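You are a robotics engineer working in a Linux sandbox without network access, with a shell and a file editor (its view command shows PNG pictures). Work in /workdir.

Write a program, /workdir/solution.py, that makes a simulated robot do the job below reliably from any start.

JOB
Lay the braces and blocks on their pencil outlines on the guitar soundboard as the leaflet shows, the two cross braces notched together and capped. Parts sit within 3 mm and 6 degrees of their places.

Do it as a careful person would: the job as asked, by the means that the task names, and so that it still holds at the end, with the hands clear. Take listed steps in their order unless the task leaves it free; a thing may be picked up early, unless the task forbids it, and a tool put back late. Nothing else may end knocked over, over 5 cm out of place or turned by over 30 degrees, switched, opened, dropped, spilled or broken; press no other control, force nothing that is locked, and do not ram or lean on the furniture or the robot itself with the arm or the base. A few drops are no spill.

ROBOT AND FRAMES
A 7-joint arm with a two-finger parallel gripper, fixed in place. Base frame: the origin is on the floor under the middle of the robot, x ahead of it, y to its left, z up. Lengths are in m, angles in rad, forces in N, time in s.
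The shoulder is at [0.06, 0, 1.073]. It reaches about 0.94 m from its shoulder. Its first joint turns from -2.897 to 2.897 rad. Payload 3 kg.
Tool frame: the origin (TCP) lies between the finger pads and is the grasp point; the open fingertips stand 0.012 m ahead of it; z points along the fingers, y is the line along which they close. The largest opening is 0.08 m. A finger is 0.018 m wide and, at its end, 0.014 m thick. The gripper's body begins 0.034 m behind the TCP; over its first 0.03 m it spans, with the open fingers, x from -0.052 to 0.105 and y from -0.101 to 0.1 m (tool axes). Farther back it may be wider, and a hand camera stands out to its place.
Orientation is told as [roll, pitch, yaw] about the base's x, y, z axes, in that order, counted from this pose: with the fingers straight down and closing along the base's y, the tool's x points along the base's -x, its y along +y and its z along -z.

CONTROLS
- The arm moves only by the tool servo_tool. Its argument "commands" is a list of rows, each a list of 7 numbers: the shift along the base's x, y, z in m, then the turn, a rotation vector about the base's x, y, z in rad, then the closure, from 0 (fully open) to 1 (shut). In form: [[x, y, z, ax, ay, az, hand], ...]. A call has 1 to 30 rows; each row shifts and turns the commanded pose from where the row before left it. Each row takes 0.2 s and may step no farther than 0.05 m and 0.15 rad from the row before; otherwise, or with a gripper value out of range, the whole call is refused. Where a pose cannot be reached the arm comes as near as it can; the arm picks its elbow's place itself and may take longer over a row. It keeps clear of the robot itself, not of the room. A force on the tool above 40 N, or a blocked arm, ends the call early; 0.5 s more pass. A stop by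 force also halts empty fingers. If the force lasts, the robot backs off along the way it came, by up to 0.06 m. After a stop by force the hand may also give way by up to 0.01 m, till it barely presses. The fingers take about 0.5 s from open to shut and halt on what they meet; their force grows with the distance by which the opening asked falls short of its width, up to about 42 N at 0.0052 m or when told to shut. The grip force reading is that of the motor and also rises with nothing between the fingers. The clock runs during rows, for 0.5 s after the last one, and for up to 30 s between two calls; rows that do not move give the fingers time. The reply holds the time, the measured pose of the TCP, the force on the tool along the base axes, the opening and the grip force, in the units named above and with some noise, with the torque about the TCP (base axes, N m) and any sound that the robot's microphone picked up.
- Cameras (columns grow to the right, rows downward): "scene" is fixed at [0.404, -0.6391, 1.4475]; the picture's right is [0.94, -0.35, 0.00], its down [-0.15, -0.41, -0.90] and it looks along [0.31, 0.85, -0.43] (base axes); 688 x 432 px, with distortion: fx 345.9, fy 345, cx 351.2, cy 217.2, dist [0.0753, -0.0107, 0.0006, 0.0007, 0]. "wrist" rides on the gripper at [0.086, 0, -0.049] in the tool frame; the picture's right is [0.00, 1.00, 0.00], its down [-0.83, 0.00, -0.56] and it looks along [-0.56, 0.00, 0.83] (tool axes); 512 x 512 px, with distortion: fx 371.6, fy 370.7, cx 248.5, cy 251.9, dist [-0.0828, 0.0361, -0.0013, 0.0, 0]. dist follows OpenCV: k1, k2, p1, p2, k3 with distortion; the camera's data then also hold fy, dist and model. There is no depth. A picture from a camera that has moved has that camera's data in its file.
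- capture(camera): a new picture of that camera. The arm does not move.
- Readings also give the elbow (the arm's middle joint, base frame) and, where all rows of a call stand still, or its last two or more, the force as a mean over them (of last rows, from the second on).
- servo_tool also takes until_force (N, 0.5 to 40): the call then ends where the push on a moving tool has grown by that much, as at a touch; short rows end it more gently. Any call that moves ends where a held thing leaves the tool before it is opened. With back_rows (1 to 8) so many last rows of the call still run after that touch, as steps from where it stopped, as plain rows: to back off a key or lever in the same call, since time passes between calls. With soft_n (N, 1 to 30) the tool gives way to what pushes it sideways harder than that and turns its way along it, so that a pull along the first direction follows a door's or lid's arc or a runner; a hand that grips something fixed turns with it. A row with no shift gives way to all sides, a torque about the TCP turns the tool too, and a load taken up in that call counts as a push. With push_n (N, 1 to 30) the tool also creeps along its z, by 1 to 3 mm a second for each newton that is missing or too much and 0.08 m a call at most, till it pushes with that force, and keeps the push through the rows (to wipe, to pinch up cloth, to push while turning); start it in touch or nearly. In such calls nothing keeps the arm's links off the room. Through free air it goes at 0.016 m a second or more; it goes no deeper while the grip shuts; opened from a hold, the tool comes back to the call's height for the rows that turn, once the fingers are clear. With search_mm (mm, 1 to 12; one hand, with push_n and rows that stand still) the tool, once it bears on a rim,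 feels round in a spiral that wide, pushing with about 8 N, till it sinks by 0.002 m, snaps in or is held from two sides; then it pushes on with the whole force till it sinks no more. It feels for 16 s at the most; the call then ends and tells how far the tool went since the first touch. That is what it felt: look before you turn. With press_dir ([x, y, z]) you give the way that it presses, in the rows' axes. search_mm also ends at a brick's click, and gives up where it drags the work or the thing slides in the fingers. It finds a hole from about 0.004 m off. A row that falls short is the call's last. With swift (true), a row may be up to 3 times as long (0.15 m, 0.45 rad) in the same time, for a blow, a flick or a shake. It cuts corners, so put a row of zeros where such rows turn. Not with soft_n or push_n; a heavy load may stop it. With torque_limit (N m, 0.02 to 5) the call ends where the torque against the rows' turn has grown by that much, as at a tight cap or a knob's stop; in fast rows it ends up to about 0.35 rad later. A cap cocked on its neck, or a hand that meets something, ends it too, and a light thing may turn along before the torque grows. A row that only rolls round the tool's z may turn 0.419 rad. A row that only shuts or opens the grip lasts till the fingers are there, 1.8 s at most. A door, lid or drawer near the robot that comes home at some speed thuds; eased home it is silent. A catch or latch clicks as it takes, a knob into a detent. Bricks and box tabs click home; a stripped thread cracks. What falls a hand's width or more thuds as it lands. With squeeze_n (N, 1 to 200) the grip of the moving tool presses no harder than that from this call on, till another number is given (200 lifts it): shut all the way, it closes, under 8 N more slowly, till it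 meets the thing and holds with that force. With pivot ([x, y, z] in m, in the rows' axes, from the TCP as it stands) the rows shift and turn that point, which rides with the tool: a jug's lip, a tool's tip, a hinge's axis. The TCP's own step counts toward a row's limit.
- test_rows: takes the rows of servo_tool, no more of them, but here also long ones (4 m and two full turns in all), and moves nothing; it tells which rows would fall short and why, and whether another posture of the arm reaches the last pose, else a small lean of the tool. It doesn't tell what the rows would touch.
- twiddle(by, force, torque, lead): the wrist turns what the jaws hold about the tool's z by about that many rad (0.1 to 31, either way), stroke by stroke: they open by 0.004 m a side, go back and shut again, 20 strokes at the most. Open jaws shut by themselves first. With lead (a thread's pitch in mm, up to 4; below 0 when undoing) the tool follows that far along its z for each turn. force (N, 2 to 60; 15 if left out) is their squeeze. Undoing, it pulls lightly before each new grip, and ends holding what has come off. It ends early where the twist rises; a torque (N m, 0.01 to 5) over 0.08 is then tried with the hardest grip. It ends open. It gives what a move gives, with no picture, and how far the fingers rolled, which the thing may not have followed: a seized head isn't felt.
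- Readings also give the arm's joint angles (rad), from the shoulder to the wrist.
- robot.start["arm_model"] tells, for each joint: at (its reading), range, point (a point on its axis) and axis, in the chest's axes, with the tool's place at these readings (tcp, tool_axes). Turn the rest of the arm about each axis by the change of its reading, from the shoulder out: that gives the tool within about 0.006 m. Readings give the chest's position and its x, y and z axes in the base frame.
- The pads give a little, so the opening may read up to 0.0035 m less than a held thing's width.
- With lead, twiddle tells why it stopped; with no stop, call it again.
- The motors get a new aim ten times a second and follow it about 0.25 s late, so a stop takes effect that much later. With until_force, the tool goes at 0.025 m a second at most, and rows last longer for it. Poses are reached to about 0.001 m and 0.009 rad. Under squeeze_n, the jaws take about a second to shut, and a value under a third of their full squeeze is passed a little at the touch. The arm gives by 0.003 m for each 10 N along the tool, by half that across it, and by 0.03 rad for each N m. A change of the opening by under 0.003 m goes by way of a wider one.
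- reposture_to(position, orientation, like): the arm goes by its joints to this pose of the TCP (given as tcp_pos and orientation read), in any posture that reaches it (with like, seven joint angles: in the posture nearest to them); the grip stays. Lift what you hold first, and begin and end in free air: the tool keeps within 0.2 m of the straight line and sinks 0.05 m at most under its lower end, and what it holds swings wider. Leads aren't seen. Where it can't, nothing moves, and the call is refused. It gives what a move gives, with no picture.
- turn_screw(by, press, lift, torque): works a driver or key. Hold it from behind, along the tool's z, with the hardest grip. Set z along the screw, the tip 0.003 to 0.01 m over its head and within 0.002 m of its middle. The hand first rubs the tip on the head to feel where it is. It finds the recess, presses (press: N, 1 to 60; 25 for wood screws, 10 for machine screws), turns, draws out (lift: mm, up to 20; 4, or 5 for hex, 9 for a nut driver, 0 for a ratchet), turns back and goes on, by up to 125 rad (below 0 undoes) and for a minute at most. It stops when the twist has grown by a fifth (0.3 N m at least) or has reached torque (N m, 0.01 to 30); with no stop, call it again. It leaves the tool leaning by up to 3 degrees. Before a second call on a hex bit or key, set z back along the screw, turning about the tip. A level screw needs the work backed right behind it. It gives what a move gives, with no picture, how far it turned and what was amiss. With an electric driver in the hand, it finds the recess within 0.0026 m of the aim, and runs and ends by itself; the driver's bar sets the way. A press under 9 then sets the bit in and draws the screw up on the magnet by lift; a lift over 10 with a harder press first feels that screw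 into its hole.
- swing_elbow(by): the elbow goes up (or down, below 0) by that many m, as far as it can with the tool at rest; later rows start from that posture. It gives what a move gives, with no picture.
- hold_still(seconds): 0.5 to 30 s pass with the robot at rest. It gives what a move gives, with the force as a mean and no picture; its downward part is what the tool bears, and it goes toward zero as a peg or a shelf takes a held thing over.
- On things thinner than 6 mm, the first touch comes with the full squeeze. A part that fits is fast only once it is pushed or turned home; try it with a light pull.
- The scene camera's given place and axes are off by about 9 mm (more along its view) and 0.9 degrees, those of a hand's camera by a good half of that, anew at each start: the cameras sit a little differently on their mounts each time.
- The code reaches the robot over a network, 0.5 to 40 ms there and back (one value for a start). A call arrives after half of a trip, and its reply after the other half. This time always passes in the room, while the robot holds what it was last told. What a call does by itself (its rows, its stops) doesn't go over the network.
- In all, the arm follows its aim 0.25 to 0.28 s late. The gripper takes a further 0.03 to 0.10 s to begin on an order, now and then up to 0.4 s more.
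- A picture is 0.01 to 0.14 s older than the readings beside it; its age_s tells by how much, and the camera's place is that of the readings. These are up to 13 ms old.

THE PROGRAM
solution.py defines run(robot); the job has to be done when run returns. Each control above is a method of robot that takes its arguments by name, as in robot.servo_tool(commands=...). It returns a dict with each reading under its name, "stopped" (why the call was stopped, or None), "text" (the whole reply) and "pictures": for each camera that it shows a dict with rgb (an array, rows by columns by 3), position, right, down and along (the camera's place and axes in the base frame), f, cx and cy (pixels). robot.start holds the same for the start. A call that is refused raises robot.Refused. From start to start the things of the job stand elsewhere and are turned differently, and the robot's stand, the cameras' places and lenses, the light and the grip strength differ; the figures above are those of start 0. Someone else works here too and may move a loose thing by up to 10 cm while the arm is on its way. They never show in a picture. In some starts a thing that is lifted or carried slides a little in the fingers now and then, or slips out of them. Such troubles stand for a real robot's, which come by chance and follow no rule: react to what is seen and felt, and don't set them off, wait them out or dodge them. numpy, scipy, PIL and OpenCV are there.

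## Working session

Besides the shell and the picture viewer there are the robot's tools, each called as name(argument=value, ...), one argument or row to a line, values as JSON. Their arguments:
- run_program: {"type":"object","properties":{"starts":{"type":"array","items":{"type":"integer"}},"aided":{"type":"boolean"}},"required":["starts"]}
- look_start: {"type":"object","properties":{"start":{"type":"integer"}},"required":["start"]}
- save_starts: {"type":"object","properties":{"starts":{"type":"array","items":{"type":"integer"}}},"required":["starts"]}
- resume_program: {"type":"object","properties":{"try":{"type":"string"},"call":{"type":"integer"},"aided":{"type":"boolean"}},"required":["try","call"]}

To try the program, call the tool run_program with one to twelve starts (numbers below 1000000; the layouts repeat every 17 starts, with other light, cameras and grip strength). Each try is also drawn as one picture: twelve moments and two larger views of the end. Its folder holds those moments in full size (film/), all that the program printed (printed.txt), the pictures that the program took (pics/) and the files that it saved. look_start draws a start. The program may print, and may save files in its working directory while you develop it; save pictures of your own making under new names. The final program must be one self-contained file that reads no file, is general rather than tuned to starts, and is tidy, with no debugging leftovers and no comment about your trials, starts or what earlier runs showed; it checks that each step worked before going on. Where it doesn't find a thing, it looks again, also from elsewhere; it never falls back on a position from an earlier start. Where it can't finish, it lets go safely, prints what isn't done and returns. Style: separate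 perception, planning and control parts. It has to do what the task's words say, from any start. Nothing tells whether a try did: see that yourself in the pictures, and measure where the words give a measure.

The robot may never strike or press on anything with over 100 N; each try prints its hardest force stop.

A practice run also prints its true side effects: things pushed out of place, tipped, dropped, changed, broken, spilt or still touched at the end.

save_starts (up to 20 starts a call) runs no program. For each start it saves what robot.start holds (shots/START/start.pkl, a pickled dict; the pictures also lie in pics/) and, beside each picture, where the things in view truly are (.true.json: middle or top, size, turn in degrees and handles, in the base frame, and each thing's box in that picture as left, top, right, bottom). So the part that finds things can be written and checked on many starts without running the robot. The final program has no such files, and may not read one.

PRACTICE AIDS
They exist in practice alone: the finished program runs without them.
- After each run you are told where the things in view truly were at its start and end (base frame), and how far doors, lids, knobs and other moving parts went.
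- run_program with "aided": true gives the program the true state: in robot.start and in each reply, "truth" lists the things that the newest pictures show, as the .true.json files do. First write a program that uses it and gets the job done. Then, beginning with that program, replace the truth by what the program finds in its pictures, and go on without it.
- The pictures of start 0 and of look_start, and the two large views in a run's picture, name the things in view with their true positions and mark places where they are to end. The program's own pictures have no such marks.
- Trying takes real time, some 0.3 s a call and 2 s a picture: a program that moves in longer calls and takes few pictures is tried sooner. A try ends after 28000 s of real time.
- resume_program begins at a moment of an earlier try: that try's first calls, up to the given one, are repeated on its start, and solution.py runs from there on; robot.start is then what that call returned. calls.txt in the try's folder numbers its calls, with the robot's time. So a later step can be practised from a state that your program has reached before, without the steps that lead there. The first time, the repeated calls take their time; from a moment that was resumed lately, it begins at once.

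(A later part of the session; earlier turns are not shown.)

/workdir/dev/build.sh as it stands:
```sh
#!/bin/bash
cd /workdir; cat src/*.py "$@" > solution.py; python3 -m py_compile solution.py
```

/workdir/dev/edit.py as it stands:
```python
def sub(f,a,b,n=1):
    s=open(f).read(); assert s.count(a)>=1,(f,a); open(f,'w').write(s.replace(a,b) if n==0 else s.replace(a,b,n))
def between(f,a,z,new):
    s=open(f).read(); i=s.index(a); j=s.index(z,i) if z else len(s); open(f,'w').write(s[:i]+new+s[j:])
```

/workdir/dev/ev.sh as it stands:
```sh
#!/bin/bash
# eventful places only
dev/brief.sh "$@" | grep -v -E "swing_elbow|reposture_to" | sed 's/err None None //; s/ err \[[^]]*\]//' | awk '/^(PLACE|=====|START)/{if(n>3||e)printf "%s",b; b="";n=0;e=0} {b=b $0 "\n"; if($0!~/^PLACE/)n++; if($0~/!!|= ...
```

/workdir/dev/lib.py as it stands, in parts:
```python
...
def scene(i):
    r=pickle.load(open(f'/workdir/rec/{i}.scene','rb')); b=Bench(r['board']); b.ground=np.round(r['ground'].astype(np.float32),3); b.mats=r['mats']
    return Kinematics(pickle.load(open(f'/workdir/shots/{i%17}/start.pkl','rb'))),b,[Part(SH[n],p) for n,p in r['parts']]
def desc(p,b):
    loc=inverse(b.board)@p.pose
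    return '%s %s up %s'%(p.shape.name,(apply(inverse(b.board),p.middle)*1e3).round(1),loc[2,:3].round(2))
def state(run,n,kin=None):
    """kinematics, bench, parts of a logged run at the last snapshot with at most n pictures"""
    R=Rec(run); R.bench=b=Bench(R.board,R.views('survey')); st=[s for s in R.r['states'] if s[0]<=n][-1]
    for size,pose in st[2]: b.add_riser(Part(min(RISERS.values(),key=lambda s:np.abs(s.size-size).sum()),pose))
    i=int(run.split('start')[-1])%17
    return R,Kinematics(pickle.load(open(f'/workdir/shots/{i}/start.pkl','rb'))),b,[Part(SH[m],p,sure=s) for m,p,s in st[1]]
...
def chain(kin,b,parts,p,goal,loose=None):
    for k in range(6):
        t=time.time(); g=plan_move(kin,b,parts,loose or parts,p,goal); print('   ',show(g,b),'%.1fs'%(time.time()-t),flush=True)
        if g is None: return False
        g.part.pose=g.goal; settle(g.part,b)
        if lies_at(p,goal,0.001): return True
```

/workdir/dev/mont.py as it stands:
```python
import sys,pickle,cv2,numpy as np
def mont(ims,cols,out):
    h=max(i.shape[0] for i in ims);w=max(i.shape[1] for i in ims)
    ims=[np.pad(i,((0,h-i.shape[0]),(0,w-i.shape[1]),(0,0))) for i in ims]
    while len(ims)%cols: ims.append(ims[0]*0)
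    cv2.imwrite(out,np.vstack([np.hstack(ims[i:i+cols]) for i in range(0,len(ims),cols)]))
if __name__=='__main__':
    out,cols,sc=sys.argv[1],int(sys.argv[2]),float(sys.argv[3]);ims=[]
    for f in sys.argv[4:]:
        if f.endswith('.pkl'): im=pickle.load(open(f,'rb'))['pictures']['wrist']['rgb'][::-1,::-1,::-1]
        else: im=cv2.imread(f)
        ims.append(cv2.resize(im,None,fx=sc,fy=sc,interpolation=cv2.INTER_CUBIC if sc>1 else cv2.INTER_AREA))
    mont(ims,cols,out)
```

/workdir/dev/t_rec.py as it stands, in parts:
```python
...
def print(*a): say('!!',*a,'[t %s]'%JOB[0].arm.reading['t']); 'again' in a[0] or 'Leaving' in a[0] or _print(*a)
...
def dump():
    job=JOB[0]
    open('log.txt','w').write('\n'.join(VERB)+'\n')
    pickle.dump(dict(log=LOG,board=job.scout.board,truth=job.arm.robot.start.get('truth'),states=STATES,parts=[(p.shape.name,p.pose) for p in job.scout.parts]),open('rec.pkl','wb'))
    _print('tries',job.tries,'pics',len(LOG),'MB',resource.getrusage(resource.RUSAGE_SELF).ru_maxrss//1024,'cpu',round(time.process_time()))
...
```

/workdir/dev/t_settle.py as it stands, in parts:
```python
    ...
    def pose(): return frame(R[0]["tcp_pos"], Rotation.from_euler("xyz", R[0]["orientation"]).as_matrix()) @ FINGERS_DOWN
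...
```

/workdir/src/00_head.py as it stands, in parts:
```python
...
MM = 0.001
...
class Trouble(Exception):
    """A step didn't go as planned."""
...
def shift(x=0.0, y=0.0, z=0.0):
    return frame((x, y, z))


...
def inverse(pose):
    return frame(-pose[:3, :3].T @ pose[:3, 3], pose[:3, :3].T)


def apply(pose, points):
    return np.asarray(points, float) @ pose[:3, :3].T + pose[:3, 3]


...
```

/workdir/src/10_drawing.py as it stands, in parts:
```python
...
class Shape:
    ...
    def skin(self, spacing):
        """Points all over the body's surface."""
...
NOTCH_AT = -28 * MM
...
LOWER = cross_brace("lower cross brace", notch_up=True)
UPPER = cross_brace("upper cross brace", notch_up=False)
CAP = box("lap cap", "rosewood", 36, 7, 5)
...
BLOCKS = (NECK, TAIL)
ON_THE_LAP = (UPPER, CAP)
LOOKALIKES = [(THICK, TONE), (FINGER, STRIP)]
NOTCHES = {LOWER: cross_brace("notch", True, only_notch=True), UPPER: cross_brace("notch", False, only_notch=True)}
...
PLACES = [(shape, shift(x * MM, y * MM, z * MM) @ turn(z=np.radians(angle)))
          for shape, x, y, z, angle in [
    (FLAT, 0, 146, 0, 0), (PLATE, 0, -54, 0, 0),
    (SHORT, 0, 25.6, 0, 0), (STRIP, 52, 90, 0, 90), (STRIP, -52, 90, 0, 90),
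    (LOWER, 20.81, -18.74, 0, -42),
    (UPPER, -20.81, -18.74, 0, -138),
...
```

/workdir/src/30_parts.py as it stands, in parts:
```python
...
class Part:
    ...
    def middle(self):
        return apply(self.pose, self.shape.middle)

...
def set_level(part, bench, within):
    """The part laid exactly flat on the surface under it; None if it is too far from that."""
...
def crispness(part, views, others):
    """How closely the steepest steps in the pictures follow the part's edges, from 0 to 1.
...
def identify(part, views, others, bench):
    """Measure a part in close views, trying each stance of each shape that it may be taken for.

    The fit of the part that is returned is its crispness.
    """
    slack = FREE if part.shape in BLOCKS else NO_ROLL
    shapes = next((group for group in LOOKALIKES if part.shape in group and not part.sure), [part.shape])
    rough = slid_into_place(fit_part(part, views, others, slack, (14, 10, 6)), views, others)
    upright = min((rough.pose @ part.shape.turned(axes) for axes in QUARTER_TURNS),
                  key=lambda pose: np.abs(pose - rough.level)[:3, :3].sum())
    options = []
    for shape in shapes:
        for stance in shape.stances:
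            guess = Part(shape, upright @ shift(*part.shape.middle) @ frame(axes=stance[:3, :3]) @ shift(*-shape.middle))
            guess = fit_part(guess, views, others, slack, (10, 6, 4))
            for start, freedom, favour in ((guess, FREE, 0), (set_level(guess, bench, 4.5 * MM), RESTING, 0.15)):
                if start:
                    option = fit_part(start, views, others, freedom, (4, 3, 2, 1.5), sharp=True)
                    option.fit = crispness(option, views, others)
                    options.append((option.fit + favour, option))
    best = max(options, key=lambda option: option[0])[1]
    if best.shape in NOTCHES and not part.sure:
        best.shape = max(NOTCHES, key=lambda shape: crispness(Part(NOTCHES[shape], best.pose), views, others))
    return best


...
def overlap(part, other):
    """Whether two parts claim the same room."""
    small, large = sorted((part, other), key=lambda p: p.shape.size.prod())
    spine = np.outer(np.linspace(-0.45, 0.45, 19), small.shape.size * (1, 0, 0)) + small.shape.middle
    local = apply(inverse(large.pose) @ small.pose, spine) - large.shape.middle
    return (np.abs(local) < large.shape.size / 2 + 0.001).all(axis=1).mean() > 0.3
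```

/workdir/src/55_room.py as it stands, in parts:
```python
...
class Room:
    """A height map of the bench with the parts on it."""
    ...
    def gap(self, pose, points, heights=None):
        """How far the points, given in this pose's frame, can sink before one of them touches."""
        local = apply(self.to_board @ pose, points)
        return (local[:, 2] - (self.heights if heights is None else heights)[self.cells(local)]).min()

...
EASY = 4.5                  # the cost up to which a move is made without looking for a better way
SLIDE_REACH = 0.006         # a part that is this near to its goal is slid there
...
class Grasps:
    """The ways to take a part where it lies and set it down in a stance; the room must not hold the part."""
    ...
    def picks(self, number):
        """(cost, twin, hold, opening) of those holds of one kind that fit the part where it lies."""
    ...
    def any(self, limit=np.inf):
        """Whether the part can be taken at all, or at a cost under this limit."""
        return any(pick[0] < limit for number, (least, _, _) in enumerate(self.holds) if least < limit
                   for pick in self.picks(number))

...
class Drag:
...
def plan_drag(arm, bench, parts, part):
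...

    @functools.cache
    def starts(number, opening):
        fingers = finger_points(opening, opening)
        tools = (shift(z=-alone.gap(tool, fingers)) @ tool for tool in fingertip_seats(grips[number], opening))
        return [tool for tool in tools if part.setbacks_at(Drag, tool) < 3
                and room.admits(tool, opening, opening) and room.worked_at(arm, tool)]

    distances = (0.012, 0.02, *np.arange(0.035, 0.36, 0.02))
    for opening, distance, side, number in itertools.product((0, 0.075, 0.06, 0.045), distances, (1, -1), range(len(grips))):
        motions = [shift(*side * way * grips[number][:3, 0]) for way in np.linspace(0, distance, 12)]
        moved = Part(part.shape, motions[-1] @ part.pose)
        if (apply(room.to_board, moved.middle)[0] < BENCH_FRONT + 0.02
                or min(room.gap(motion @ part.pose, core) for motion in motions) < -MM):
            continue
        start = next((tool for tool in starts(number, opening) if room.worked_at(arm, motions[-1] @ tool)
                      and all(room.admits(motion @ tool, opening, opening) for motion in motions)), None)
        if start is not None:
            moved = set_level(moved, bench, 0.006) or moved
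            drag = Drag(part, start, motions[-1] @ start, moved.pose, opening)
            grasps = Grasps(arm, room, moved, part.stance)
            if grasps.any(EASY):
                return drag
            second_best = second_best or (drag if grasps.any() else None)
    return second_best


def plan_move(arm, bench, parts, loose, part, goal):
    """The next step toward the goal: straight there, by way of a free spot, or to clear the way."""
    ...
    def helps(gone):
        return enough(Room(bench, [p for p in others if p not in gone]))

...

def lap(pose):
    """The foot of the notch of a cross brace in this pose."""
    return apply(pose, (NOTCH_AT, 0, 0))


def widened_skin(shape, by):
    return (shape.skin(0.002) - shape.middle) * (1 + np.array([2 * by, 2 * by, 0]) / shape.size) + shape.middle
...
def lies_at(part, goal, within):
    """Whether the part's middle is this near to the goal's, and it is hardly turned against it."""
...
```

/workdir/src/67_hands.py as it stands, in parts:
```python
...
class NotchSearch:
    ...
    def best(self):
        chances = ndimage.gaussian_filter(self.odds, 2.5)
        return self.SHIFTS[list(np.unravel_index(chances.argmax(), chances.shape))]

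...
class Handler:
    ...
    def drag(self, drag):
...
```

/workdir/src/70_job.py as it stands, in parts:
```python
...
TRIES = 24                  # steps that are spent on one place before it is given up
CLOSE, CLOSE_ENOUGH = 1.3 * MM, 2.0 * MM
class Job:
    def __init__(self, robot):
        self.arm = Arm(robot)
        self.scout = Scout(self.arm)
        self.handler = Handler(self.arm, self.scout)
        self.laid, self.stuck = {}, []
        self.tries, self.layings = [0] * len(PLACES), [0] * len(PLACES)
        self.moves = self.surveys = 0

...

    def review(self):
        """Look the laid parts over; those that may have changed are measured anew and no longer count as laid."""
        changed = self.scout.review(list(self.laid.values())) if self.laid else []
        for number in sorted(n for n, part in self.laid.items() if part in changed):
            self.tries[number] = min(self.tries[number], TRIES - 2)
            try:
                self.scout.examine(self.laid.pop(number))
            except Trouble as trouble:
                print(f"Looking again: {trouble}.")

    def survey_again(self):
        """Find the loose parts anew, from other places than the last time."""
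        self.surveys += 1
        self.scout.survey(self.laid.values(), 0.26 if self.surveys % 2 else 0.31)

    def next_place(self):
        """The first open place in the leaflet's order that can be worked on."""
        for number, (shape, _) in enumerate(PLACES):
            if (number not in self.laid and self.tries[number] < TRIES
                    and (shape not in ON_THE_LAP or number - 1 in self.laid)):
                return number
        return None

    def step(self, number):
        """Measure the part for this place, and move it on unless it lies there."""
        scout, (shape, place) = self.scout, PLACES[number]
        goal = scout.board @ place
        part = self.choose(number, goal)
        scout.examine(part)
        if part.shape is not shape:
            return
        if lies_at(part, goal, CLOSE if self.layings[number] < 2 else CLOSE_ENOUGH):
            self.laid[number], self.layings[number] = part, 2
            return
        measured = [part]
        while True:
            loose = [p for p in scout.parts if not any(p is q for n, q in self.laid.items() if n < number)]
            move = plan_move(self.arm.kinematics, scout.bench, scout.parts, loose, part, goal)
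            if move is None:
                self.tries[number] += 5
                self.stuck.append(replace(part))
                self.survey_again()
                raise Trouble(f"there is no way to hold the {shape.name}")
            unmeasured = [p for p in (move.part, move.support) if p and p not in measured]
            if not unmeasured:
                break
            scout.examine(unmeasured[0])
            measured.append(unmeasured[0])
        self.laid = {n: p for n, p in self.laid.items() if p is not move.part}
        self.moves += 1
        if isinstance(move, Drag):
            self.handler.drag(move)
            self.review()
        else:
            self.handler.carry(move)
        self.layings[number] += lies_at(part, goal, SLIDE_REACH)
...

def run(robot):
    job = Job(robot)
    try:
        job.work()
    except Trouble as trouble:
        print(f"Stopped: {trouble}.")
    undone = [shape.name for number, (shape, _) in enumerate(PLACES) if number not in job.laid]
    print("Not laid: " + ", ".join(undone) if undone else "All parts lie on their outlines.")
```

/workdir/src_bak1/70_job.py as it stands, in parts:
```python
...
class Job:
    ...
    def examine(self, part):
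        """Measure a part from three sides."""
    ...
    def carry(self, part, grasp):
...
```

```bash
cd /workdir; cat > dev/snap.py <<'EOF'
# snap.py run n name : store kin-less scene for planning tests
exec(open('/workdir/dev/lib.py').read())
R,kin,b,parts=state(sys.argv[1],int(sys.argv[2]))
pickle.dump(dict(board=b.board,ground=b.ground,mats=b.mats,parts=[(p.shape.name,p.pose) for p in parts]),open(f'/workdir/rec/{sys.argv[3]}.scene','wb'))
EOF
(timeout 250 python3 dev/snap.py runs/026_start87 200 87 & timeout 250 python3 dev/snap.py runs/026_start97 182 97; wait); timeout 250 python3 dev/snap.py runs/026_start99 48 99
cat > /tmp/h.py <<'EOF'
exec(open('/workdir/dev/lib.py').read())
def near(parts,b,pt): return min(parts,key=lambda p:np.linalg.norm(apply(inverse(b.board),p.middle)-np.array(pt)*MM))
kin,b,parts=scene(97); p=near(parts,b,(113,-236,-21)); print(desc(p,b))
room=Room(b,[o for o in parts if o is not p]); g=Grasps(kin,room,p,p.stance)
print(g.any(EASY),g.any(),sorted((round(k[0],1),tuple((k[2][:3,3]*1e3).round())) for n in range(len(g.holds)) for k in g.picks(n))[:3])
for d in (0.005,0.012,0.02,0.035,0.055,0.075,0.095):
    q=Part(p.shape,shift(*d*b.board[:3,0])@p.pose); g=Grasps(kin,room,q,p.stance); print(d,room.gap(q.pose,p.shape.skin(0.003)),sorted((round(k[0],1),(k[2][:3,3]*1e3).round().tolist()) for n in range(len(g.holds)) for k in g.picks(n))[:2])
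print([desc(o,b) for o in parts if o.shape in BLOCKS])
im=cv2.applyColorMap(np.clip((Room(b,parts).heights+0.024)*4000,0,255).astype(np.uint8),cv2.COLORMAP_TURBO)[200:850,300:1000]; cv2.imwrite('/workdir/v/h97.png',im[::-1,::-1])
EOF
timeout 200 python3 /tmp/h.py
```

```text
long tone bar [ 112.8 -236.5  -21. ] up [ 0. -1.  0.]
False False []
0.005 -0.02100005621003664 [(np.float64(5.0), [60.0, 10.0, 6.0]), (np.float64(5.5), [60.0, 12.0, 6.0])]
0.012 -0.02100005621003664 [(np.float64(4.0), [60.0, 10.0, 6.0]), (np.float64(4.5), [60.0, 12.0, 6.0])]
0.02 -0.029000056124354964 [(np.float64(3.4), [50.0, 10.0, 6.0]), (np.float64(3.9), [50.0, 12.0, 6.0])]
0.035 -0.05400005556556142 [(np.float64(3.0), [30.0, 10.0, 6.0]), (np.float64(3.5), [30.0, 12.0, 6.0])]
0.055 -0.09000005587848581 [(np.float64(1.7), [10.0, 10.0, 6.0]), (np.float64(2.2), [10.0, 12.0, 6.0])]
0.075 -0.12600005432876504 [(np.float64(1.7), [-10.0, 10.0, 6.0]), (np.float64(2.2), [-10.0, 12.0, 6.0])]
0.095 -0.16200005277904428 [(np.float64(3.0), [-30.0, 10.0, 6.0]), (np.float64(3.5), [-30.0, 12.0, 6.0])]
['tail block [-180.5 -159.     4. ] up [0. 0. 1.]', 'neck block [  -6.7 -489.9    4. ] up [-0. -0.  1.]']
```

View /workdir/v/h97.png

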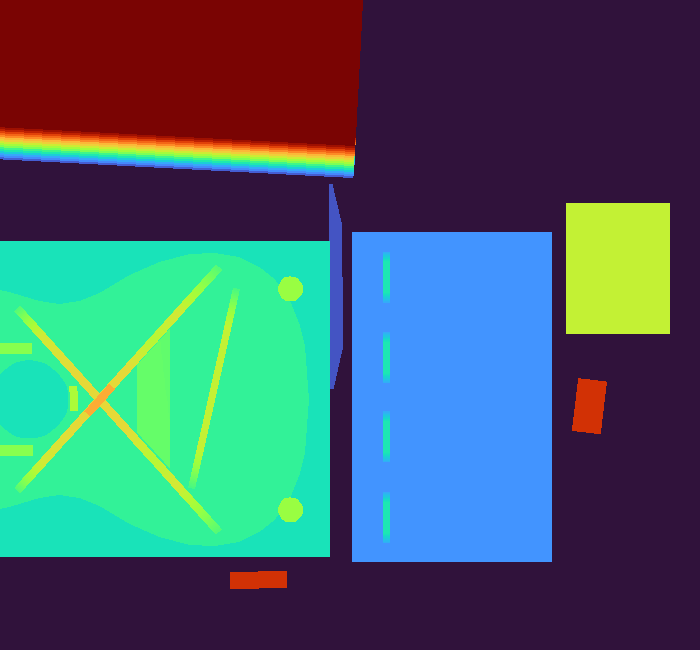

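```bash
cd /workdir; cat > /tmp/e4.py <<'EOF'
exec(open('/workdir/dev/edit.py').read())
J='/workdir/src/70_job.py'; R='/workdir/src/55_room.py'; P='/workdir/src/30_parts.py'
sub(P,'''        best.shape = max(NOTCHES, key=lambda shape: crispness(Part(NOTCHES[shape], best.pose), views, others))
    return best
''','''        best.shape = which_cross_brace(best.pose, views, others)
    return best


def lap(pose):
    """The foot of the notch of a cross brace in this pose."""
    return apply(pose, (NOTCH_AT, 0, 0))


def which_cross_brace(pose, views, others):
    """Tell by the notch; where the other brace sits in it, by the side from which that one comes."""
    for other in others:
        gap, side = lap(other.pose) - lap(pose), np.cross(other.pose[:3, 0], pose[:3, 0])[2]
        if other.shape in NOTCHES and np.hypot(*gap[:2]) < 0.02 and abs(gap[2]) < 3 * MM and abs(side) > 0.9:
            return LOWER if side > 0 else UPPER
    return max(NOTCHES, key=lambda shape: crispness(Part(NOTCHES[shape], pose), views, others))
''')
sub(R,'''def lap(pose):
    """The foot of the notch of a cross brace in this pose."""
    return apply(pose, (NOTCH_AT, 0, 0))


''','')
sub(R,"distances = (0.012, 0.02, *np.arange(0.035, 0.36, 0.02))","distances = (0.012, 0.02, *np.arange(0.035, 0.36, 0.02), 0.006)")
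sub(R,"            moved = set_level(moved, bench, 0.006) or moved\n","""            if (settled := set_level(moved, bench, 0.012)) and room.gap(settled.pose, core) > -MM:
                moved = settled
""")
between(J,'    def review(self):','    def survey_again(self):','''    def review(self):
        """Look the laid parts over, measure those that may have changed, and reopen the places that they have left."""
        changed = self.scout.review(list(self.laid.values())) if self.laid else []
        for number in sorted(n for n, part in self.laid.items() if part in changed):
            part = self.laid.pop(number)
            self.tries[number] = min(self.tries[number], TRIES - 2)
            try:
                self.scout.examine(part)
                if lies_at(part, self.goal(number), CLOSE_ENOUGH):
                    self.laid[number] = part
            except Trouble as trouble:
                print(f"Looking again: {trouble}.")

    def goal(self, number):
        return self.scout.board @ PLACES[number][1]

''')
between(J,'    def next_place(self):','def run(robot):','''    def next_place(self):
        """The first open place in the leaflet's order, or the one for which a laid part has been taken up again."""
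        for number in (self.urgent, *range(len(PLACES))):
            if (number not in self.laid and self.tries[number] < TRIES
                    and (PLACES[number][0] not in ON_THE_LAP or number - 1 in self.laid)):
                return number
        return None

    def step(self, number):
        """Measure the part for this place, and move it on unless it lies there."""
        part, goal = self.choose(number), self.goal(number)
        self.scout.examine(part)
        if part.shape is not PLACES[number][0]:
            return
        if lies_at(part, goal, CLOSE if self.layings[number] < 2 else CLOSE_ENOUGH):
            self.laid[number], self.layings[number], self.urgent = part, 2, 0
            return
        move = self.plan(number, part)
        if move.part in self.laid.values():
            self.laid, self.urgent = {n: p for n, p in self.laid.items() if p is not move.part}, number
        self.moves += 1
        if isinstance(move, Drag):
            self.handler.drag(move)
            self.review()
        else:
            self.handler.carry(move)
        self.layings[number] += lies_at(part, goal, SLIDE_REACH)

    def plan(self, number, part):
        """The next move for this place, with all that it touches freshly measured.

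        Parts that come earlier in the leaflet are moved only where nothing else helps.
        """
        scout, measured = self.scout, [part]
        earlier = [p for n, p in self.laid.items() if n < number]
        cross = [p for p in earlier if p.shape in (LOWER, *ON_THE_LAP)]
        while True:
            moves = (plan_move(self.arm.kinematics, scout.bench, scout.parts, [p for p in scout.parts if p not in fixed],
                               part, self.goal(number)) for fixed in (earlier, cross))
            if (move := next(filter(None, moves), None)) is None:
                self.tries[number] += 5
                self.stuck.append(replace(part))
                self.survey_again()
                raise Trouble(f"there is no way to hold the {part.shape.name}")
            unmeasured = [p for p in (move.part, move.support) if p and p not in measured]
            if not unmeasured:
                return move
            scout.examine(unmeasured[0])
            measured.append(unmeasured[0])

    def choose(self, number):
        """The nearest loose part that is, or may be, of the place's shape; the bench is searched if none is known."""
        shape = PLACES[number][0]
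        kin = next((group for group in (*LOOKALIKES, NOTCHES) if shape in group), ())
        for searched in (False, True):
            parts = [p for p in self.scout.parts if p not in self.laid.values()
                     and (p.shape is shape or p.shape in kin and not p.sure)
                     and not any(lies_at(p, self.goal(n), SLIDE_REACH)
                                 for n, (other, _) in enumerate(PLACES) if n != number and other is p.shape)]
            if parts:
                return min(parts, key=lambda p: (p.shape is not shape, any(overlap(p, other) for other in self.stuck),
                                                 np.linalg.norm(p.middle - self.goal(number)[:3, 3])))
            if not searched:
                self.survey_again()
        self.tries[number] += 5
        raise Trouble(f"no {shape.name} is in sight")


''')
sub(J,"self.moves = self.surveys = 0","self.moves = self.surveys = self.urgent = 0")
EOF
python3 /tmp/e4.py
cat > /tmp/h.py <<'EOF'
exec(open('/workdir/dev/lib.py').read())
def near(parts,b,pt): return min(parts,key=lambda p:np.linalg.norm(apply(inverse(b.board),p.middle)-np.array(pt)*MM))
w=sys.argv[1]
if w=='97':
    kin,b,parts=scene(97); p=near(parts,b,(113,-236,-21)); print(desc(p,b)); chain(kin,b,parts,p,b.board@PLACES[10][1])
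    kin,b,parts=scene(99); p=near(parts,b,(63,228,-12)); print(desc(p,b)); chain(kin,b,parts,p,b.board@PLACES[1][1])
else:
    kin,b,parts=scene(87); p=near(parts,b,(-54,-84,3)); print(desc(p,b)); chain(kin,b,parts,p,b.board@PLACES[14][1],[q for q in parts if q.shape not in (LOWER,UPPER,CAP)])
EOF
timeout 400 python3 /tmp/h.py 97 > /tmp/a97 2>&1 & timeout 400 python3 /tmp/h.py 87; wait; cat /tmp/a97
```

```text
finger brace [-54.2 -83.6   3. ] up [-0.  1. -0.]
    bridge plate ->  [-24.  395.3 -10. ] up [0. 0. 1.] hold [ 0.  0. 13.] lean 0/0 w 32/44 cost 0.2 2.5s
    long tone bar ->  [-24.  290.3  -6. ] up [0. 0. 1.] hold [-10.    0.   14.5] lean 0/0 w 6/18 cost 0.8 5.1s
    finger brace ->  [ -90.2 -432.    47. ] up [-0.  1. -0.] hold [ 0.  11.7  5. ] lean 0/0 w 10/22 cost 0.8 7.4s
    finger brace ->  [ 123.  -429.6   -2.2] up [0.   0.37 0.93] hold [ 0.  10.4  6.4] lean 52/16 w 50/62 cost 8.7 4.2s
    finger brace ->  [-98.  -46.5   5. ] up [0. 0. 1.] hold [-10.    0.   14.5] lean 0/0 w 6/18 cost 0.8 0.2s
long tone bar [ 112.8 -236.5  -21. ] up [ 0. -1.  0.]
    DRAG long tone bar [ 112.8 -236.5  -21. ] up [ 0. -1.  0.] at [ 112.8 -240.5   -6. ] to [ 118.8 -240.5   -6. ] open 0.00 6.3s
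    long tone bar ->  [-180.8 -158.8   35. ] up [ 0. -1. -0.] hold [-60.  -10.5   6. ] lean 0/0 w 12/24 cost 5.1 0.4s
    long tone bar ->  [-63.2 428.8  -3.1] up [0.   0.14 0.99] hold [45.   0.  12.5] lean 90/8 w 6/50 cost 1.0 askew 39 0.3s
    long tone bar ->  [ -17. -148.    6.] up [0. 0. 1.] hold [-0.   0.  14.5] lean 0/0 w 6/18 cost 0.2 0.2s
bridge plate [ 63.3 228.  -12.7] up [-0.    0.62  0.79]
    DRAG bridge plate [ 63.3 228.  -12.7] up [-0.    0.62  0.79] at [ 63.3 228.   10. ] to [138.3 227.9  10. ] open 0.00 1.4s
    bridge plate ->  [  0. -54.   2.] up [0. 0. 1.] hold [30.  0. 13.] lean 0/0 w 32/44 cost 3.1 0.1s
```

```bash
cd /workdir; cat > /tmp/e5.py <<'EOF'
exec(open('/workdir/dev/edit.py').read())
R='/workdir/src/55_room.py'
sub(R,"""            if (settled := set_level(moved, bench, 0.012)) and room.gap(settled.pose, core) > -MM:
""","""            settled = set_level(moved, bench, 0.012)
            if settled and settled.middle[2] < moved.middle[2] and room.gap(settled.pose, core) > -MM:
""")
EOF
python3 /tmp/e5.py; timeout 400 python3 /tmp/h.py 97 | tail -4 & timeout 300 python3 /tmp/g.py | grep -E "DRAG|None"; wait; dev/ev.sh runs/026_start96 | grep -A200 "TESTDROP at \[119" | grep -v "^survey"| grep -A40 "PLACE 11" | head -44 | cut -c1-140
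```

```text
DRAG finger brace [  58.5 -247.5  -19.2] up [ 0.   -0.9   0.44] at [  58.5 -241.5   -2.3] to [-176.5 -241.5   -2.3] open 0.00 0.9050118923187256
    long tone bar ->  [-63.2 428.8  -3.1] up [0.   0.14 0.99] hold [45.   0.  12.5] lean 90/8 w 6/50 cost 1.0 askew 39 0.3s
    long tone bar ->  [ -17. -148.    6.] up [0. 0. 1.] hold [-0.   0.  14.5] lean 0/0 w 6/18 cost 0.2 0.2s
bridge plate [ 63.3 228.  -12.7] up [-0.    0.62  0.79]
    None 6.6s
PLACE 11 finger brace
 ex finger brace [42.4 -286.7 -7. ] yaw 179.9 tilt 0.0 fit 0.60 0 pic 474
 take finger brace [-0. 0. 14.5] lean 0/0 open 0.018 cost 0.0 to [98. -46. 0.]
!! the fingers didn't shut on the finger brace.
 poor fit 0.00 pic 478
search_near ['finger brace [-23.4 -358.6 -6.9] yaw 174.4 tilt 0.2']
!! the finger brace isn't where it was seen.
 ex finger brace [-37.5 -286.8 -7. ] yaw 179.8 tilt 0.0 fit 0.64 0 pic 486
 take finger brace [-2.1 0. 16. ] lean 10/10 open 0.018 cost 1.1 to [98. -46. 0.]
 ex finger brace [97.7 -46.2 5. ] yaw -132.4 tilt 0.0 fit 0.48 0 pic 490
PLACE 12 finger brace
 ex finger brace [-117.5 -286.9 -7. ] yaw 179.8 tilt 0.0 fit 0.55 0 pic 493
 ex neck block [-117.1 -398.3 16. ] yaw 89.2 tilt 0.0 fit 0.59 0 pic 496
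 take neck block [0. 0. 45.] lean 0/0 open 0.040 cost 0.3 to [-133. 423. -12.]
 ex finger brace [-117.2 -287. -7. ] yaw 179.6 tilt 0.0 fit 0.46 0 pic 500
 take finger brace [-0. 0. 14.5] lean 0/0 open 0.018 cost 0.0 to [67. -18. 0.]
 ex finger brace [65.7 -18.6 5. ] yaw -132.5 tilt 0.0 fit 0.45 0 pic 504
PLACE 16 tail block
 ex tail block [138. -233. 3.8] yaw 177.8 tilt 73.1 fit 0.65 73 pic 528
 take tail block [0. 8. 51.] lean 18/48 open 0.068 cost 8.0 to [-88. -427. -11.]
 TESTDROP at [41. -307. 56.]
search_near ['tail block [39.5 -336.7 -4.1] yaw 81.6 tilt 89.7']
!! test drop.
review changed []
 ex tail block [39.5 -336.7 -4. ] yaw -8.6 tilt 90.0 fit 0.60 90 pic 543
 take tail block [0. 11. 51.] lean 44/46 open 0.068 cost 7.0 to [-88. -428. -12.]
 ex tail block [-87.4 -427.4 16. ] yaw 179.8 tilt 0.0 fit 0.57 180 pic 547
 take tail block [0. 0. 45.] lean 0/0 open 0.028 cost 0.0 to [0. -195. 0.]
 ex tail block [0.4 -195.8 28. ] yaw 179.8 tilt 0.0 fit 0.54 pic 551
review changed ['tail block']
 ex tail block [0.6 -195.7 28. ] yaw -180.0 tilt 0.0 fit 0.52 pic 560
 ex tail block [0.1 -195.8 28. ] yaw -180.0 tilt 0.0 fit 0.51 pic 563
!! All parts lie on their outlines.
```

```bash
cd /workdir; dev/build.sh; python3 - <<'EOF'
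import ast,re,collections
s=open('solution.py').read(); t=ast.parse(s)
words=collections.Counter(re.findall(r'[A-Za-z_]\w*',s))
names=set()
for n in ast.walk(t):
    if isinstance(n,(ast.FunctionDef,ast.ClassDef)): names.add(n.name)
    elif isinstance(n,ast.Name) and isinstance(n.ctx,ast.Store): names.add(n.id)
    elif isinstance(n,ast.Attribute) and isinstance(n.ctx,ast.Store): names.add(n.attr)
    elif isinstance(n,ast.arg): names.add(n.arg)
print('once:',[n for n in names if words[n]==1])
for f in ast.walk(t):
    if isinstance(f,ast.FunctionDef):
        loads={n.id for n in ast.walk(f) if isinstance(n,ast.Name) and isinstance(n.ctx,ast.Load)}
        st={n.id for n in ast.walk(f) if isinstance(n,ast.Name) and isinstance(n.ctx,ast.Store)}|{a.arg for a in f.args.args}
        u=st-loads-{'_','self'}
        if u: print(f.name,u)
attrs={n.attr for n in ast.walk(t) if isinstance(n,ast.Attribute) and isinstance(n.ctx,ast.Store)}-{n.attr for n in ast.walk(t) if isinstance(n,ast.Attribute) and isinstance(n.ctx,ast.Load)}
print('unread attrs',attrs)
print('long lines',[(i+1,len(l)) for i,l in enumerate(s.split('\n')) if len(l)>120])
EOF
cat src/20_camera.py src/50_reach.py
```

```text
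once: ['run']
guesses {'width'}
plan_perching {'arm'}
unread attrs {'wood'}
long lines [(772, 121), (890, 124), (973, 122), (986, 122), (1153, 121), (1226, 122), (1267, 122), (1276, 127), (1355, 127), (1424, 125), (1439, 126), (1508, 124), (1533, 125), (1682, 121), (1952, 125), (2241, 121)]
# ======================================================================================
# Perception: cameras, and where the soundboard lies
# ======================================================================================

class View:
    """One picture and the camera's pose; the hand camera's follows from the tool's pose."""

    def __init__(self, picture, tool=None, opening=None):
        self.tool, self.opening = tool, opening
        axes = np.array([picture["right"], picture["down"], picture["along"]]).T
        self.pose = frame(picture["position"], axes)
        self.focal = np.array([picture["f"], picture.get("fy", picture["f"])])
        self.centre = np.array([picture["cx"], picture["cy"]])
        self.lens = np.array(picture.get("dist", np.zeros(5)), float)
        self.matrix = np.vstack([np.c_[np.diag(self.focal), self.centre], (0, 0, 1)])
        self.smooth, self.masks = cv2.GaussianBlur(np.float32(picture["rgb"]), (0, 0), 0.6), {}
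        self.clear = np.ones(self.smooth.shape[:2], np.uint8)
        self.relief = np.zeros(self.clear.shape, np.float32)        # nothing lower than this shows in a pixel
        if tool is not None:
            self.mount(CAMERA_SEAT)

    def project(self, points, pose=None):
        """Pixels (column, row) of these points; what the lens can't see goes far outside."""
        pose = self.pose if pose is None else pose
        local = (np.asarray(points, float) - pose[:3, 3]) @ pose[:3, :3]
        depth = np.maximum(local[..., 2], 1e-3)
        x, y = local[..., 0] / depth, local[..., 1] / depth
        r2 = np.minimum(x * x + y * y, 2.0)
        k1, k2, p1, p2, k3 = self.lens
        radial = 1 + r2 * (k1 + r2 * (k2 + r2 * k3))
        near = r2 < 2.0
        return np.stack([x * radial + near * (2 * p1 * x * y + p2 * (r2 + 2 * x * x)),
                         y * radial + near * (p1 * (r2 + 2 * y * y) + 2 * p2 * x * y)],
                        axis=-1) * self.focal + self.centre

    def mount(self, seat):
        """Put the camera on this seat on the hand, and mask the fingers as it sees them from there."""
        self.pose, self.clear[:] = self.tool @ seat, 1
        for side in (1, -1):
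            inner = self.opening / 2 - 0.0005
            sections = ((0.013, 0, 0.0155), (-0.012, 0, 0.017), (-0.045, 0.002, 0.03))
            for pair in zip(sections, sections[1:]):
                corners = [(x, side * (inner + y), z) for z, *ys in pair for y in ys
                           for x in (-0.0115, 0.0115)]
                pixels = self.project(apply(self.tool, corners)).astype(np.float32)
                fill(self.clear, cv2.convexHull(pixels)[:, 0], 0)

    def shows(self, pixels):
        return sample(self.clear, pixels, cv2.INTER_NEAREST, cv2.BORDER_CONSTANT) > 0

    def amount(self, material, pixels):
        return sample(self.masks[material], pixels) / 255

    def brightness(self):
        return np.log(self.smooth.sum(axis=2) + 10)

    def sort_colours(self, reference, board):
        """Soft masks of the materials, by their colours beside that of the soundboard."""
        off_board = np.ones_like(self.clear)
        fill(off_board, self.project(apply(board, at_height(along_outline(WORKBOARD, 0.01)[0], 0))), 0)
        red, green, blue = np.moveaxis(np.log((self.smooth + 3) / (reference + 3), dtype=np.float32), 2, 0)
        redness, warmth = red - green, green - blue
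        felt = ramp(redness, -0.25, -0.4) * ramp(warmth, -0.25, -0.15)
        pale = (np.abs(redness) < 0.05) & (np.abs(warmth) < 0.06) & (green > -0.7)
        backdrop = np.zeros_like(felt)
        for patch in hulls(opened(felt > 0.5, 3), 1500) + hulls(opened(pale, 9), 1500):
            fill(backdrop, patch, 1)
        reddish = ramp(redness - np.minimum(0.7 * warmth + 0.13, 0.28), -0.01, 0.07) * ramp(redness, -0.02, 0.04)
        glossy = cv2.morphologyEx(ramp(redness, -0.04, 0) * ramp(warmth, -0.1, -0.14), cv2.MORPH_OPEN, np.ones((3, 3)))
        greyish = backdrop * ramp(redness, -0.38, -0.2) * ramp(warmth + 0.15 * redness, -0.06, -0.11)
        not_red, not_yellow = (1 - widened(opened(off_board * vivid * (green > -2.4), 2), 9)
                               for vivid in (redness > 0.68, warmth + 0.3 * green > 0.62))
        spruce = (ramp(warmth + 0.25 * np.minimum(green + 0.35, 0), 0.13, 0.23) * ramp(redness, -0.2, -0.05)
                  * ramp(redness - 0.2 * warmth, 0.24, 0.18) * ramp(green, -2.2, -1.8) * not_yellow)
        dark = (np.max([reddish, glossy, greyish], axis=0) * not_red * ramp(green, -0.25, -0.4)
                * ramp(green, -2.8, -2.4) * ramp(warmth, -0.35, -0.28))
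        fringe = widened(opened(dark > 0.7, 3), 7) * widened(felt, 7) * (1 - felt) * (1 - spruce) * (green < -0.8)
        masks = {"spruce": spruce, "dark": np.maximum(dark, fringe), "felt": felt,
                 "yellow": ramp(warmth, 0.25, 0.35) * ramp(redness, -0.1, 0),
                 "paper": ramp(green, -0.25, -0.1) * ramp(warmth, -0.06, -0.11)}
        self.masks = {material: np.uint8(255 * mask) for material, mask in masks.items()}


def widened(mask, cells):
    return cv2.dilate(mask, np.ones((cells, cells), np.uint8))


def opened(mask, cells):
    kernel = cv2.getStructuringElement(cv2.MORPH_ELLIPSE, (cells, cells))
    return cv2.morphologyEx(mask.astype(np.uint8), cv2.MORPH_OPEN, kernel)


def hulls(mask, least_area):
    """The convex outlines (column, row) of a mask's patches, the largest first."""
    contours = cv2.findContours(mask.astype(np.uint8), cv2.RETR_EXTERNAL, cv2.CHAIN_APPROX_SIMPLE)[0]
    outlines = sorted(map(cv2.convexHull, contours), key=cv2.contourArea, reverse=True)
    return [outline[:, 0] for outline in outlines if cv2.contourArea(outline) > least_area]


def ramp(values, zero, one):
    return np.clip((values - zero) / (one - zero), 0, 1)


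def sample(image, pixels, method=cv2.INTER_LINEAR, border=cv2.BORDER_REPLICATE):
    """The image's values at an array of (column, row) positions."""
    shape = pixels.shape[:-1]
    if not pixels.size:
        return np.zeros(shape + image.shape[2:], image.dtype)
    grid = np.clip(pixels, -1e4, 1e4).astype(np.float32).reshape(shape[0], -1, 2)
    return cv2.remap(image, grid, None, method, borderMode=border).reshape(shape + image.shape[2:])


class Grid:
    """Square cells over a patch of a horizontal frame; rows go with x and columns with y."""

    def __init__(self, pose, x_range, y_range, cell):
        self.pose, self.cell = pose, cell
        self.origin = np.array([x_range[0], y_range[0]])
        self.shape = tuple(int(round((high - low) / cell)) + 1 for low, high in (x_range, y_range))

    def local(self, rows, columns):
        return np.stack([rows, columns], axis=-1) * self.cell + self.origin

    def points(self, z=0.0):
        return apply(self.pose, at_height(self.local(*np.indices(self.shape)), z))

    def pixels(self, local):
        return ((np.asarray(local)[..., :2] - self.origin) / self.cell)[..., ::-1]

    def patches(self, mask, least_area):
        return [self.local(hull[:, 1], hull[:, 0]) for hull in hulls(mask, least_area / self.cell ** 2)]

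    def paint(self, image, polygon, value):
        fill(image, self.pixels(polygon), value)


def match_soundboard(view, around, reach, angles, cell):
    """Best (score, board pose) for the pale guitar shape on its dark workboard."""
    patch = Grid(np.eye(4), *zip(WORKBOARD.min(axis=0), WORKBOARD.max(axis=0)), cell)
    template = np.zeros(patch.shape, np.float32)
    patch.paint(template, SOUNDBOARD, 1)
    patch.paint(template, SOUNDHOLE, 0)
    green = np.log(view.smooth[..., 1] + 10)
    best = (-1.0, around)
    for angle in angles:
        grid = Grid(around @ turn(z=angle), *zip(WORKBOARD.min(axis=0) - reach,
                                                 WORKBOARD.max(axis=0) + reach), cell)
        pixels = view.project(grid.points())
        image = np.where(view.shows(pixels), sample(green, pixels), np.median(green))
        scores = cv2.matchTemplate(image.astype(np.float32), template, cv2.TM_CCOEFF_NORMED)
        scores[cv2.matchTemplate(image.astype(np.float32), template - template.mean(),
                                 cv2.TM_CCORR) < 0.05 * template.size] = -1
        row, column = np.unravel_index(scores.argmax(), scores.shape)
        if scores[row, column] > best[0]:
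            best = (scores[row, column], grid.pose @ shift(row * cell - reach, column * cell - reach))
    return best


def find_soundboard(view, around, reach):
    _, rough = match_soundboard(view, around, reach, np.radians(np.arange(0, 360, 10)), 0.008)
    return match_soundboard(view, rough, 0.016, np.radians(np.arange(-8, 8.1, 1)), 0.002)


def peak_offsets(response):
    """Per row: the index of the greatest value, refined by a parabola, and whether it is inside."""
    top = response.argmax(axis=1)
    inside = (top > 0) & (top < response.shape[1] - 1)
    top = np.clip(top, 1, response.shape[1] - 2)
    before, at, after = (response[np.arange(len(top)), top + i] for i in (-1, 0, 1))
    return top + np.clip((before - after) / (2 * (before + after - 2 * at) - 1e-9), -1, 1), inside


def find_marks(view, board, polygons, reach, pencil):
    """Find pencil lines, or edges that are bright on their left, near where they should be.

    Gives their points in the board frame, the pixels found and the directions across.
    """
    points, directions = (at_height(np.vstack(a), 0) for a in
                          zip(*(along_outline(p, 0.008) for p in polygons)))
    pixels = view.project(apply(board, points))
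    along = unit(view.project(apply(board, points + MM * directions)) - pixels)
    across = along[:, ::-1] * (-1, 1)
    steps = np.arange(-reach - 2, reach + 2.01, 0.25)
    line = pixels[:, None] + across[:, None] * steps[:, None]
    brightness = view.brightness()
    values = np.mean([sample(brightness, line + along[:, None] * t, cv2.INTER_CUBIC)
                      for t in (-1.5, 0, 1.5)], axis=0)
    if pencil:
        response, least = (values[:, :-16] + values[:, 16:]) / 2 - values[:, 8:-8], 0.05
    else:
        response, least = values[:, :-16] - values[:, 16:], 0.45
    index, inside = peak_offsets(response)
    good = inside & (response.max(axis=1) > least) & view.shows(line).all(axis=1)
    return points[good], (pixels + across * (index * 0.25 - reach)[:, None])[good], across[good]


def sight_board(view, board):
    """The board's pose as this one view has it, from its rim and pencil lines; None if unclear."""
    rim = [SOUNDBOARD, SOUNDHOLE[::-1]]
    outlines = [placed_outline(place, shape.footprint) for shape, place in PLACES if shape is not CAP]
    for polygons, reach, slack in ((rim, 24, 0.003), (rim, 8, 0.01), (outlines, 3, 0.05), (outlines, 1.5, 0.05)):
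        points, found, across = find_marks(view, board, polygons, reach, polygons is outlines)
        if len(points) < (30 if polygons is rim else 150):
            return None

        def residuals(step):
            return ((view.project(apply(board @ twist(step), points)) - found) * across).sum(axis=1)

        step = robust_fit(residuals, np.zeros(6), [0.02, 0.02, 0.02, slack, slack, 0.05], 0.3)
        error, board = np.median(np.abs(residuals(step))), board @ twist(step)
    return board if error < 0.3 else None


class Calibration:
    """The hand camera's true seat and the board's pose, from the pencil drawing in several views."""

    def __init__(self, views, board):
        self.seat, self.board = CAMERA_SEAT, board
        for _ in range(2):
            sightings = []
            for view in views:
                view.mount(self.seat)
                seen = sight_board(view, self.board)
                if seen is not None:
                    sightings.append((view.tool, inverse(seen) @ view.pose))
            if len(sightings) < 4:
                raise Trouble("the soundboard's pencil lines aren't in view")

            def poses(values):
                return CAMERA_SEAT @ twist(values[:6]), board @ shift(*values[6:9]) @ turn(z=values[9])

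            def residuals(values):
                seat, trial = poses(values)
                slips = [inverse(tool) @ trial @ camera @ inverse(seat) for tool, camera in sightings]
                return np.concatenate([np.r_[slip[:3, 3], 0.2 * rotation_vector(slip)] for slip in slips])

            self.seat, self.board = poses(robust_fit(residuals, np.zeros(10), [0.05] * 10, 0.5 * MM, rounds=6))
        face = Grid(self.board, (-0.08, 0.08), (-0.17, 0), 0.004).points().reshape(-1, 3)
        self.colour = np.median(np.vstack([sample(v.smooth, v.project(face))[v.shows(v.project(face))]
                                           for v in views]), axis=0)

    def correct(self, view):
        view.mount(self.seat)
        view.sort_colours(self.colour, self.board)
        return view


# ======================================================================================
# Planning: what the arm reaches, and where to look from
# ======================================================================================

WRIST_MIDDLE = np.pi / 4    # the tool's heading against the arm's when the last joint is in mid range


def azimuth(point):
    return np.arctan2(point[1] - SHOULDER[1], point[0] - SHOULDER[0])


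def heading_and_lean(tool):
    """The tool's turn about the vertical, as the wrist unwinds it, and its lean after that."""
    axes = tool @ FINGERS_DOWN
    middle = azimuth(tool[:3, 3]) + WRIST_MIDDLE
    heading = middle + wrap(np.arctan2(axes[1, 0] - axes[0, 1], axes[0, 0] + axes[1, 1]) - middle)
    return heading, rotation_vector(turn(z=-heading) @ axes)


def tool_pose(position, heading, lean=(0, 0, 0)):
    return shift(*position) @ turn(z=heading) @ turn(*lean) @ FINGERS_DOWN


def between(start, end, step=0.045, angle=0.13):
    """Tool poses on the straight way from start (left out) to end."""
    (first, lean_first), (last, lean_last) = heading_and_lean(start), heading_and_lean(end)
    swing = np.hypot(last - first, np.linalg.norm(lean_last - lean_first))
    count = int(np.ceil(max(np.linalg.norm(end[:3, 3] - start[:3, 3]) / step, swing / angle, 1e-6)))
    return [tool_pose(start[:3, 3] + t * (end[:3, 3] - start[:3, 3]), first + t * (last - first),
                      lean_first + t * (lean_last - lean_first))
            for t in np.arange(1, count + 1) / count]


def stood_off(tool):
    """The tool pose, shifted away from the robot as far as the folded arm needs to move at ease."""
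    outward, along = unit((tool[:3, 3] - SHOULDER) * (1, 1, 0)), tool[:3, 2]
    wrist = tool[:3, 3] - 0.207 * along - 0.088 * unit(outward - along * (outward @ along)) - SHOULDER
    missing = np.sqrt(max(0.235 ** 2 - wrist[2] ** 2, 0)) - wrist @ outward
    return shift(*max(missing, 0) * outward) @ tool


class Kinematics:
    """Where the arm is for a tool pose, in its plain posture with the elbow up."""

    LOW = np.array([-2.6, -1.5, -0.1, 0.62, -1.5, 0.0, -3.55])
    HIGH = np.array([2.6, 1.6, 0.1, 3.02, 1.5, 2.8, 2.0])

    def __init__(self, start):
        model, chest = start["arm_model"], np.array(start["chest position"])
        self.zero, self.axes = np.array(model["at"]), unit(np.array(model["axis"]))
        self.points = chest + model["point"]
        self.tool = frame(chest + model["tcp"], np.array(model["tool_axes"]).T)
        self.missed = []            # tool poses that the real arm didn't get to

    def forward(self, joints):
        """The tool's pose, and each joint's axis and a point on it."""
        moved, axes, points = np.eye(4), [], []
        for axis, point, change in zip(self.axes, self.points, joints - self.zero):
            axes.append(moved[:3, :3] @ axis)
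            points.append(apply(moved, point))
            spin = cv2.Rodrigues(axis * change)[0]
            moved = moved @ frame(point - spin @ point, spin)
        return moved @ self.tool, np.array(axes), np.array(points)

    def posture(self, tool):
        """The joint angles for this tool pose; None where the arm doesn't get there."""
        bearing, heading, free = azimuth(tool[:3, 3]), heading_and_lean(tool)[0], [0, 1, 3, 4, 5, 6]
        if (not 0.15 < np.linalg.norm(tool[:3, 3] - 0.207 * tool[:3, 2] - SHOULDER) < 0.81
                or abs(heading - bearing - WRIST_MIDDLE) > 2.8
                or any(np.abs((tool - pose) * (0.1, 0.1, 0.1, 1)).max() < 0.015 for pose in self.missed)):
            return None
        joints = np.array([bearing, 0.4, 0, 1.8, 0, 1.0, bearing - heading])
        for _ in range(14):
            reached, axes, points = self.forward(joints)
            gap = np.r_[tool[:3, 3] - reached[:3, 3], rotation_vector(tool @ inverse(reached))]
            if np.abs(gap).max() < 0.002:
                return joints
            slopes = np.c_[np.cross(axes, reached[:3, 3] - points), axes].T[:, free]
            step = np.linalg.solve(slopes.T @ slopes + 1e-4 * np.eye(6), slopes.T @ gap)
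            joints[free] += step * min(1, 0.6 / np.abs(step).max())
            joints = np.clip(joints, self.LOW, self.HIGH)
        return None

    def forearm(self, joints):
        """Points along the forearm and through the wrist."""
        _, axes, points = self.forward(joints)
        return np.vstack([np.linspace(points[3], points[5], 6), points[5] + np.outer((-0.07, 0.07), axes[5])])


def viewpoints(eye, target, heading):
    """Tool poses that put the camera at eye, aimed at target; the handiest first."""
    axis = unit(np.asarray(target) - eye)
    right = unit(np.cross(axis, (0.8, 0.6, 0.0)) if abs(axis[2]) > 0.9 else np.cross(axis, UP))
    camera = frame(eye, np.array([right, np.cross(axis, right), axis]).T)
    tools = [camera @ turn(z=roll) @ inverse(CAMERA_SEAT) for roll in np.arange(0, 2 * np.pi, np.pi / 8)]
    costs = [abs(turned - heading) + 2 * np.linalg.norm(lean) for turned, lean in map(heading_and_lean, tools)]
    return [tools[i] for i in np.argsort(costs) if tools[i][2, 2] < -0.6]


def aimed_at(target, distance, heading, pitch):
    """The tool pose whose camera sees target from this distance."""
    tool = tool_pose((0, 0, 0), heading, (0, pitch, 0))
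    return shift(*(target - apply(tool @ CAMERA_SEAT, (0, 0, distance)))) @ tool
```

```bash
cd /workdir; awk 'length>120{print FILENAME": "$0}' src/*.py; sed -n '/^def longest_bar/,/^def blobs/p' src/30_parts.py; grep -n "plan_perching\|self.leaflet\|self.wood" src/*.py
```

```text
src/30_parts.py:             guess = Part(shape, upright @ shift(*part.shape.middle) @ frame(axes=stance[:3, :3]) @ shift(*-shape.middle))
src/30_parts.py:             for points, shape in itertools.product(filter(within, blobs(views, bench, tone, stout, known + found)), shapes):
src/40_bench.py:                 self.grid.paint(self.ground, placed_outline(self.leaflet, slab), BENCH_Z + LEAFLET_SLOPE * (back + 0.008))
src/40_bench.py:             self.grid.paint(self.ground, placed_outline(inverse(self.board) @ riser.pose, riser.shape.footprint), RISER_Z)
src/55_room.py:         return np.maximum(widened(np.where(self.heights > ground, self.heights + 2 * MM, ground), 3), widened(ground, 7))
src/55_room.py:         """The tool's pose at the grip; from the side it is a little high, so that the part rolls clear of its support."""
src/55_room.py:             yield 6 * lean + offset / 0.03, [(extra, shift(side * offset, 0, shape.size[2] - depth) @ turn(y=side * lean))
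src/55_room.py:     for offset in inner + [side * (end + out) for side in (1, -1) for out in (-0.006, -0.002, 0.002, 0.004) if end + out > MM]:
src/55_room.py:     return 0.1 * abs(heading_and_lean(tool)[0] - azimuth(tool[:3, 3]) - 0.6) + 120 * np.linalg.norm(stood_off(lifted) - lifted)
src/55_room.py:     for askew, offset, facing in itertools.product(range(24, most_askew + 1, 3), (0.045, -0.045, 0.034, -0.034), (0, np.pi)):
src/55_room.py:             if strain(place) < 0.3 and room.admits(shift(z=2 * MM) @ place, move.width, 0.024) and room.worked_at(arm, place):
src/55_room.py:     """Tool poses over a level frame: with both shut fingertips, or with one of the open hand, which fits a narrower gap."""
src/55_room.py:     for opening, distance, side, number in itertools.product((0, 0.075, 0.06, 0.045), distances, (1, -1), range(len(grips))):
src/60_control.py:         rows = [[*(b[:3, 3] - a[:3, 3]), *rotation_vector(b @ inverse(a)), self.closure] for a, b in zip(path, path[1:])]
src/65_scout.py:             check = fit_part(fit_part(part, views, others, RESTING, (6, 4)), views, others, RESTING, (3, 2, 1.5), sharp=True)
src/70_job.py:             moves = (plan_move(self.arm.kinematics, scout.bench, scout.parts, [p for p in scout.parts if p not in fixed],
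def longest_bar(points):
    """The points (x, y, z) that make the longest straight bar among these."""
    best = np.zeros(len(points), bool)
    for angle in np.radians(np.arange(0, 180, 1.5)):
        across = points[:, :2] @ (-np.sin(angle), np.cos(angle))
        counts, edges = np.histogram(across, np.arange(across.min(), across.max() + 0.004, 0.002))
        band = np.abs(across - edges[np.convolve(counts, np.ones(4))[2:len(counts) + 2].argmax()] - 0.002) < 0.01
        if band.sum() > best.sum():
            best = band
    return points[best]


def guesses(shape, points, ground, lenient):
    """Poses in which this shape could be the blob of points (in the board frame)."""
    centre = points.mean(axis=0)
    x, y = np.linalg.eigh(np.cov(points[:, :2].T))[1][:, 1]
    axes = shift(*centre[:2]) @ turn(z=np.arctan2(y, x))
    local = apply(inverse(axes), points)
    low, high = local[:, 0].min(), local[:, 0].max()
    for stance in shape.stances:
        length, width, height = np.abs(stance[:3, :3]) @ shape.size
        spare, stance = high - low - length, shift(z=-height / 2) @ stance
        if shape in BLOCKS:
            if -0.02 < spare < 0.05:
                for angle in np.radians(np.arange(0, 180, 30)):
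                    yield axes @ shift(z=ground(centre[:2]) + height / 2 + lenient * 0.012) @ turn(z=angle) @ stance
            continue
        if -0.012 < spare < 0.02:
            middles = [(low + high) / 2]
        elif lenient and spare > -0.6 * length:
            middles = [low + length / 2, high - length / 2]
        else:
            continue
        rise, level = np.polyfit(local[:, 0], local[:, 2], 1) if length > 0.1 else (0, centre[2])
        for middle, angle in itertools.product(middles, (0, np.pi) if shape is PLATE else (0,)):
            yield (axes @ shift(middle, 0, level + rise * middle) @ turn(y=-np.arctan(rise))
                   @ turn(z=angle) @ stance)


def blobs(views, bench, tone, stout, known):
src/10_drawing.py:17:        self.name, self.wood = name, wood
src/40_bench.py:58:        self.leaflet = find_leaflet(views, self.search_grid)
src/40_bench.py:59:        if self.leaflet is not None:
src/40_bench.py:62:                self.grid.paint(self.ground, placed_outline(self.leaflet, slab), BENCH_Z + LEAFLET_SLOPE * (back + 0.008))
src/55_room.py:338:def plan_perching(arm, grasps, block, suits):
src/55_room.py:369:        if abs(block.pose[2, 2]) > 0.999 and (move := plan_perching(arm, grasps, block, suits)):
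src/55_room.py:374:        if move := plan_parking(arm, bench, parts, block, 0, lambda pose: plan_perching(
```

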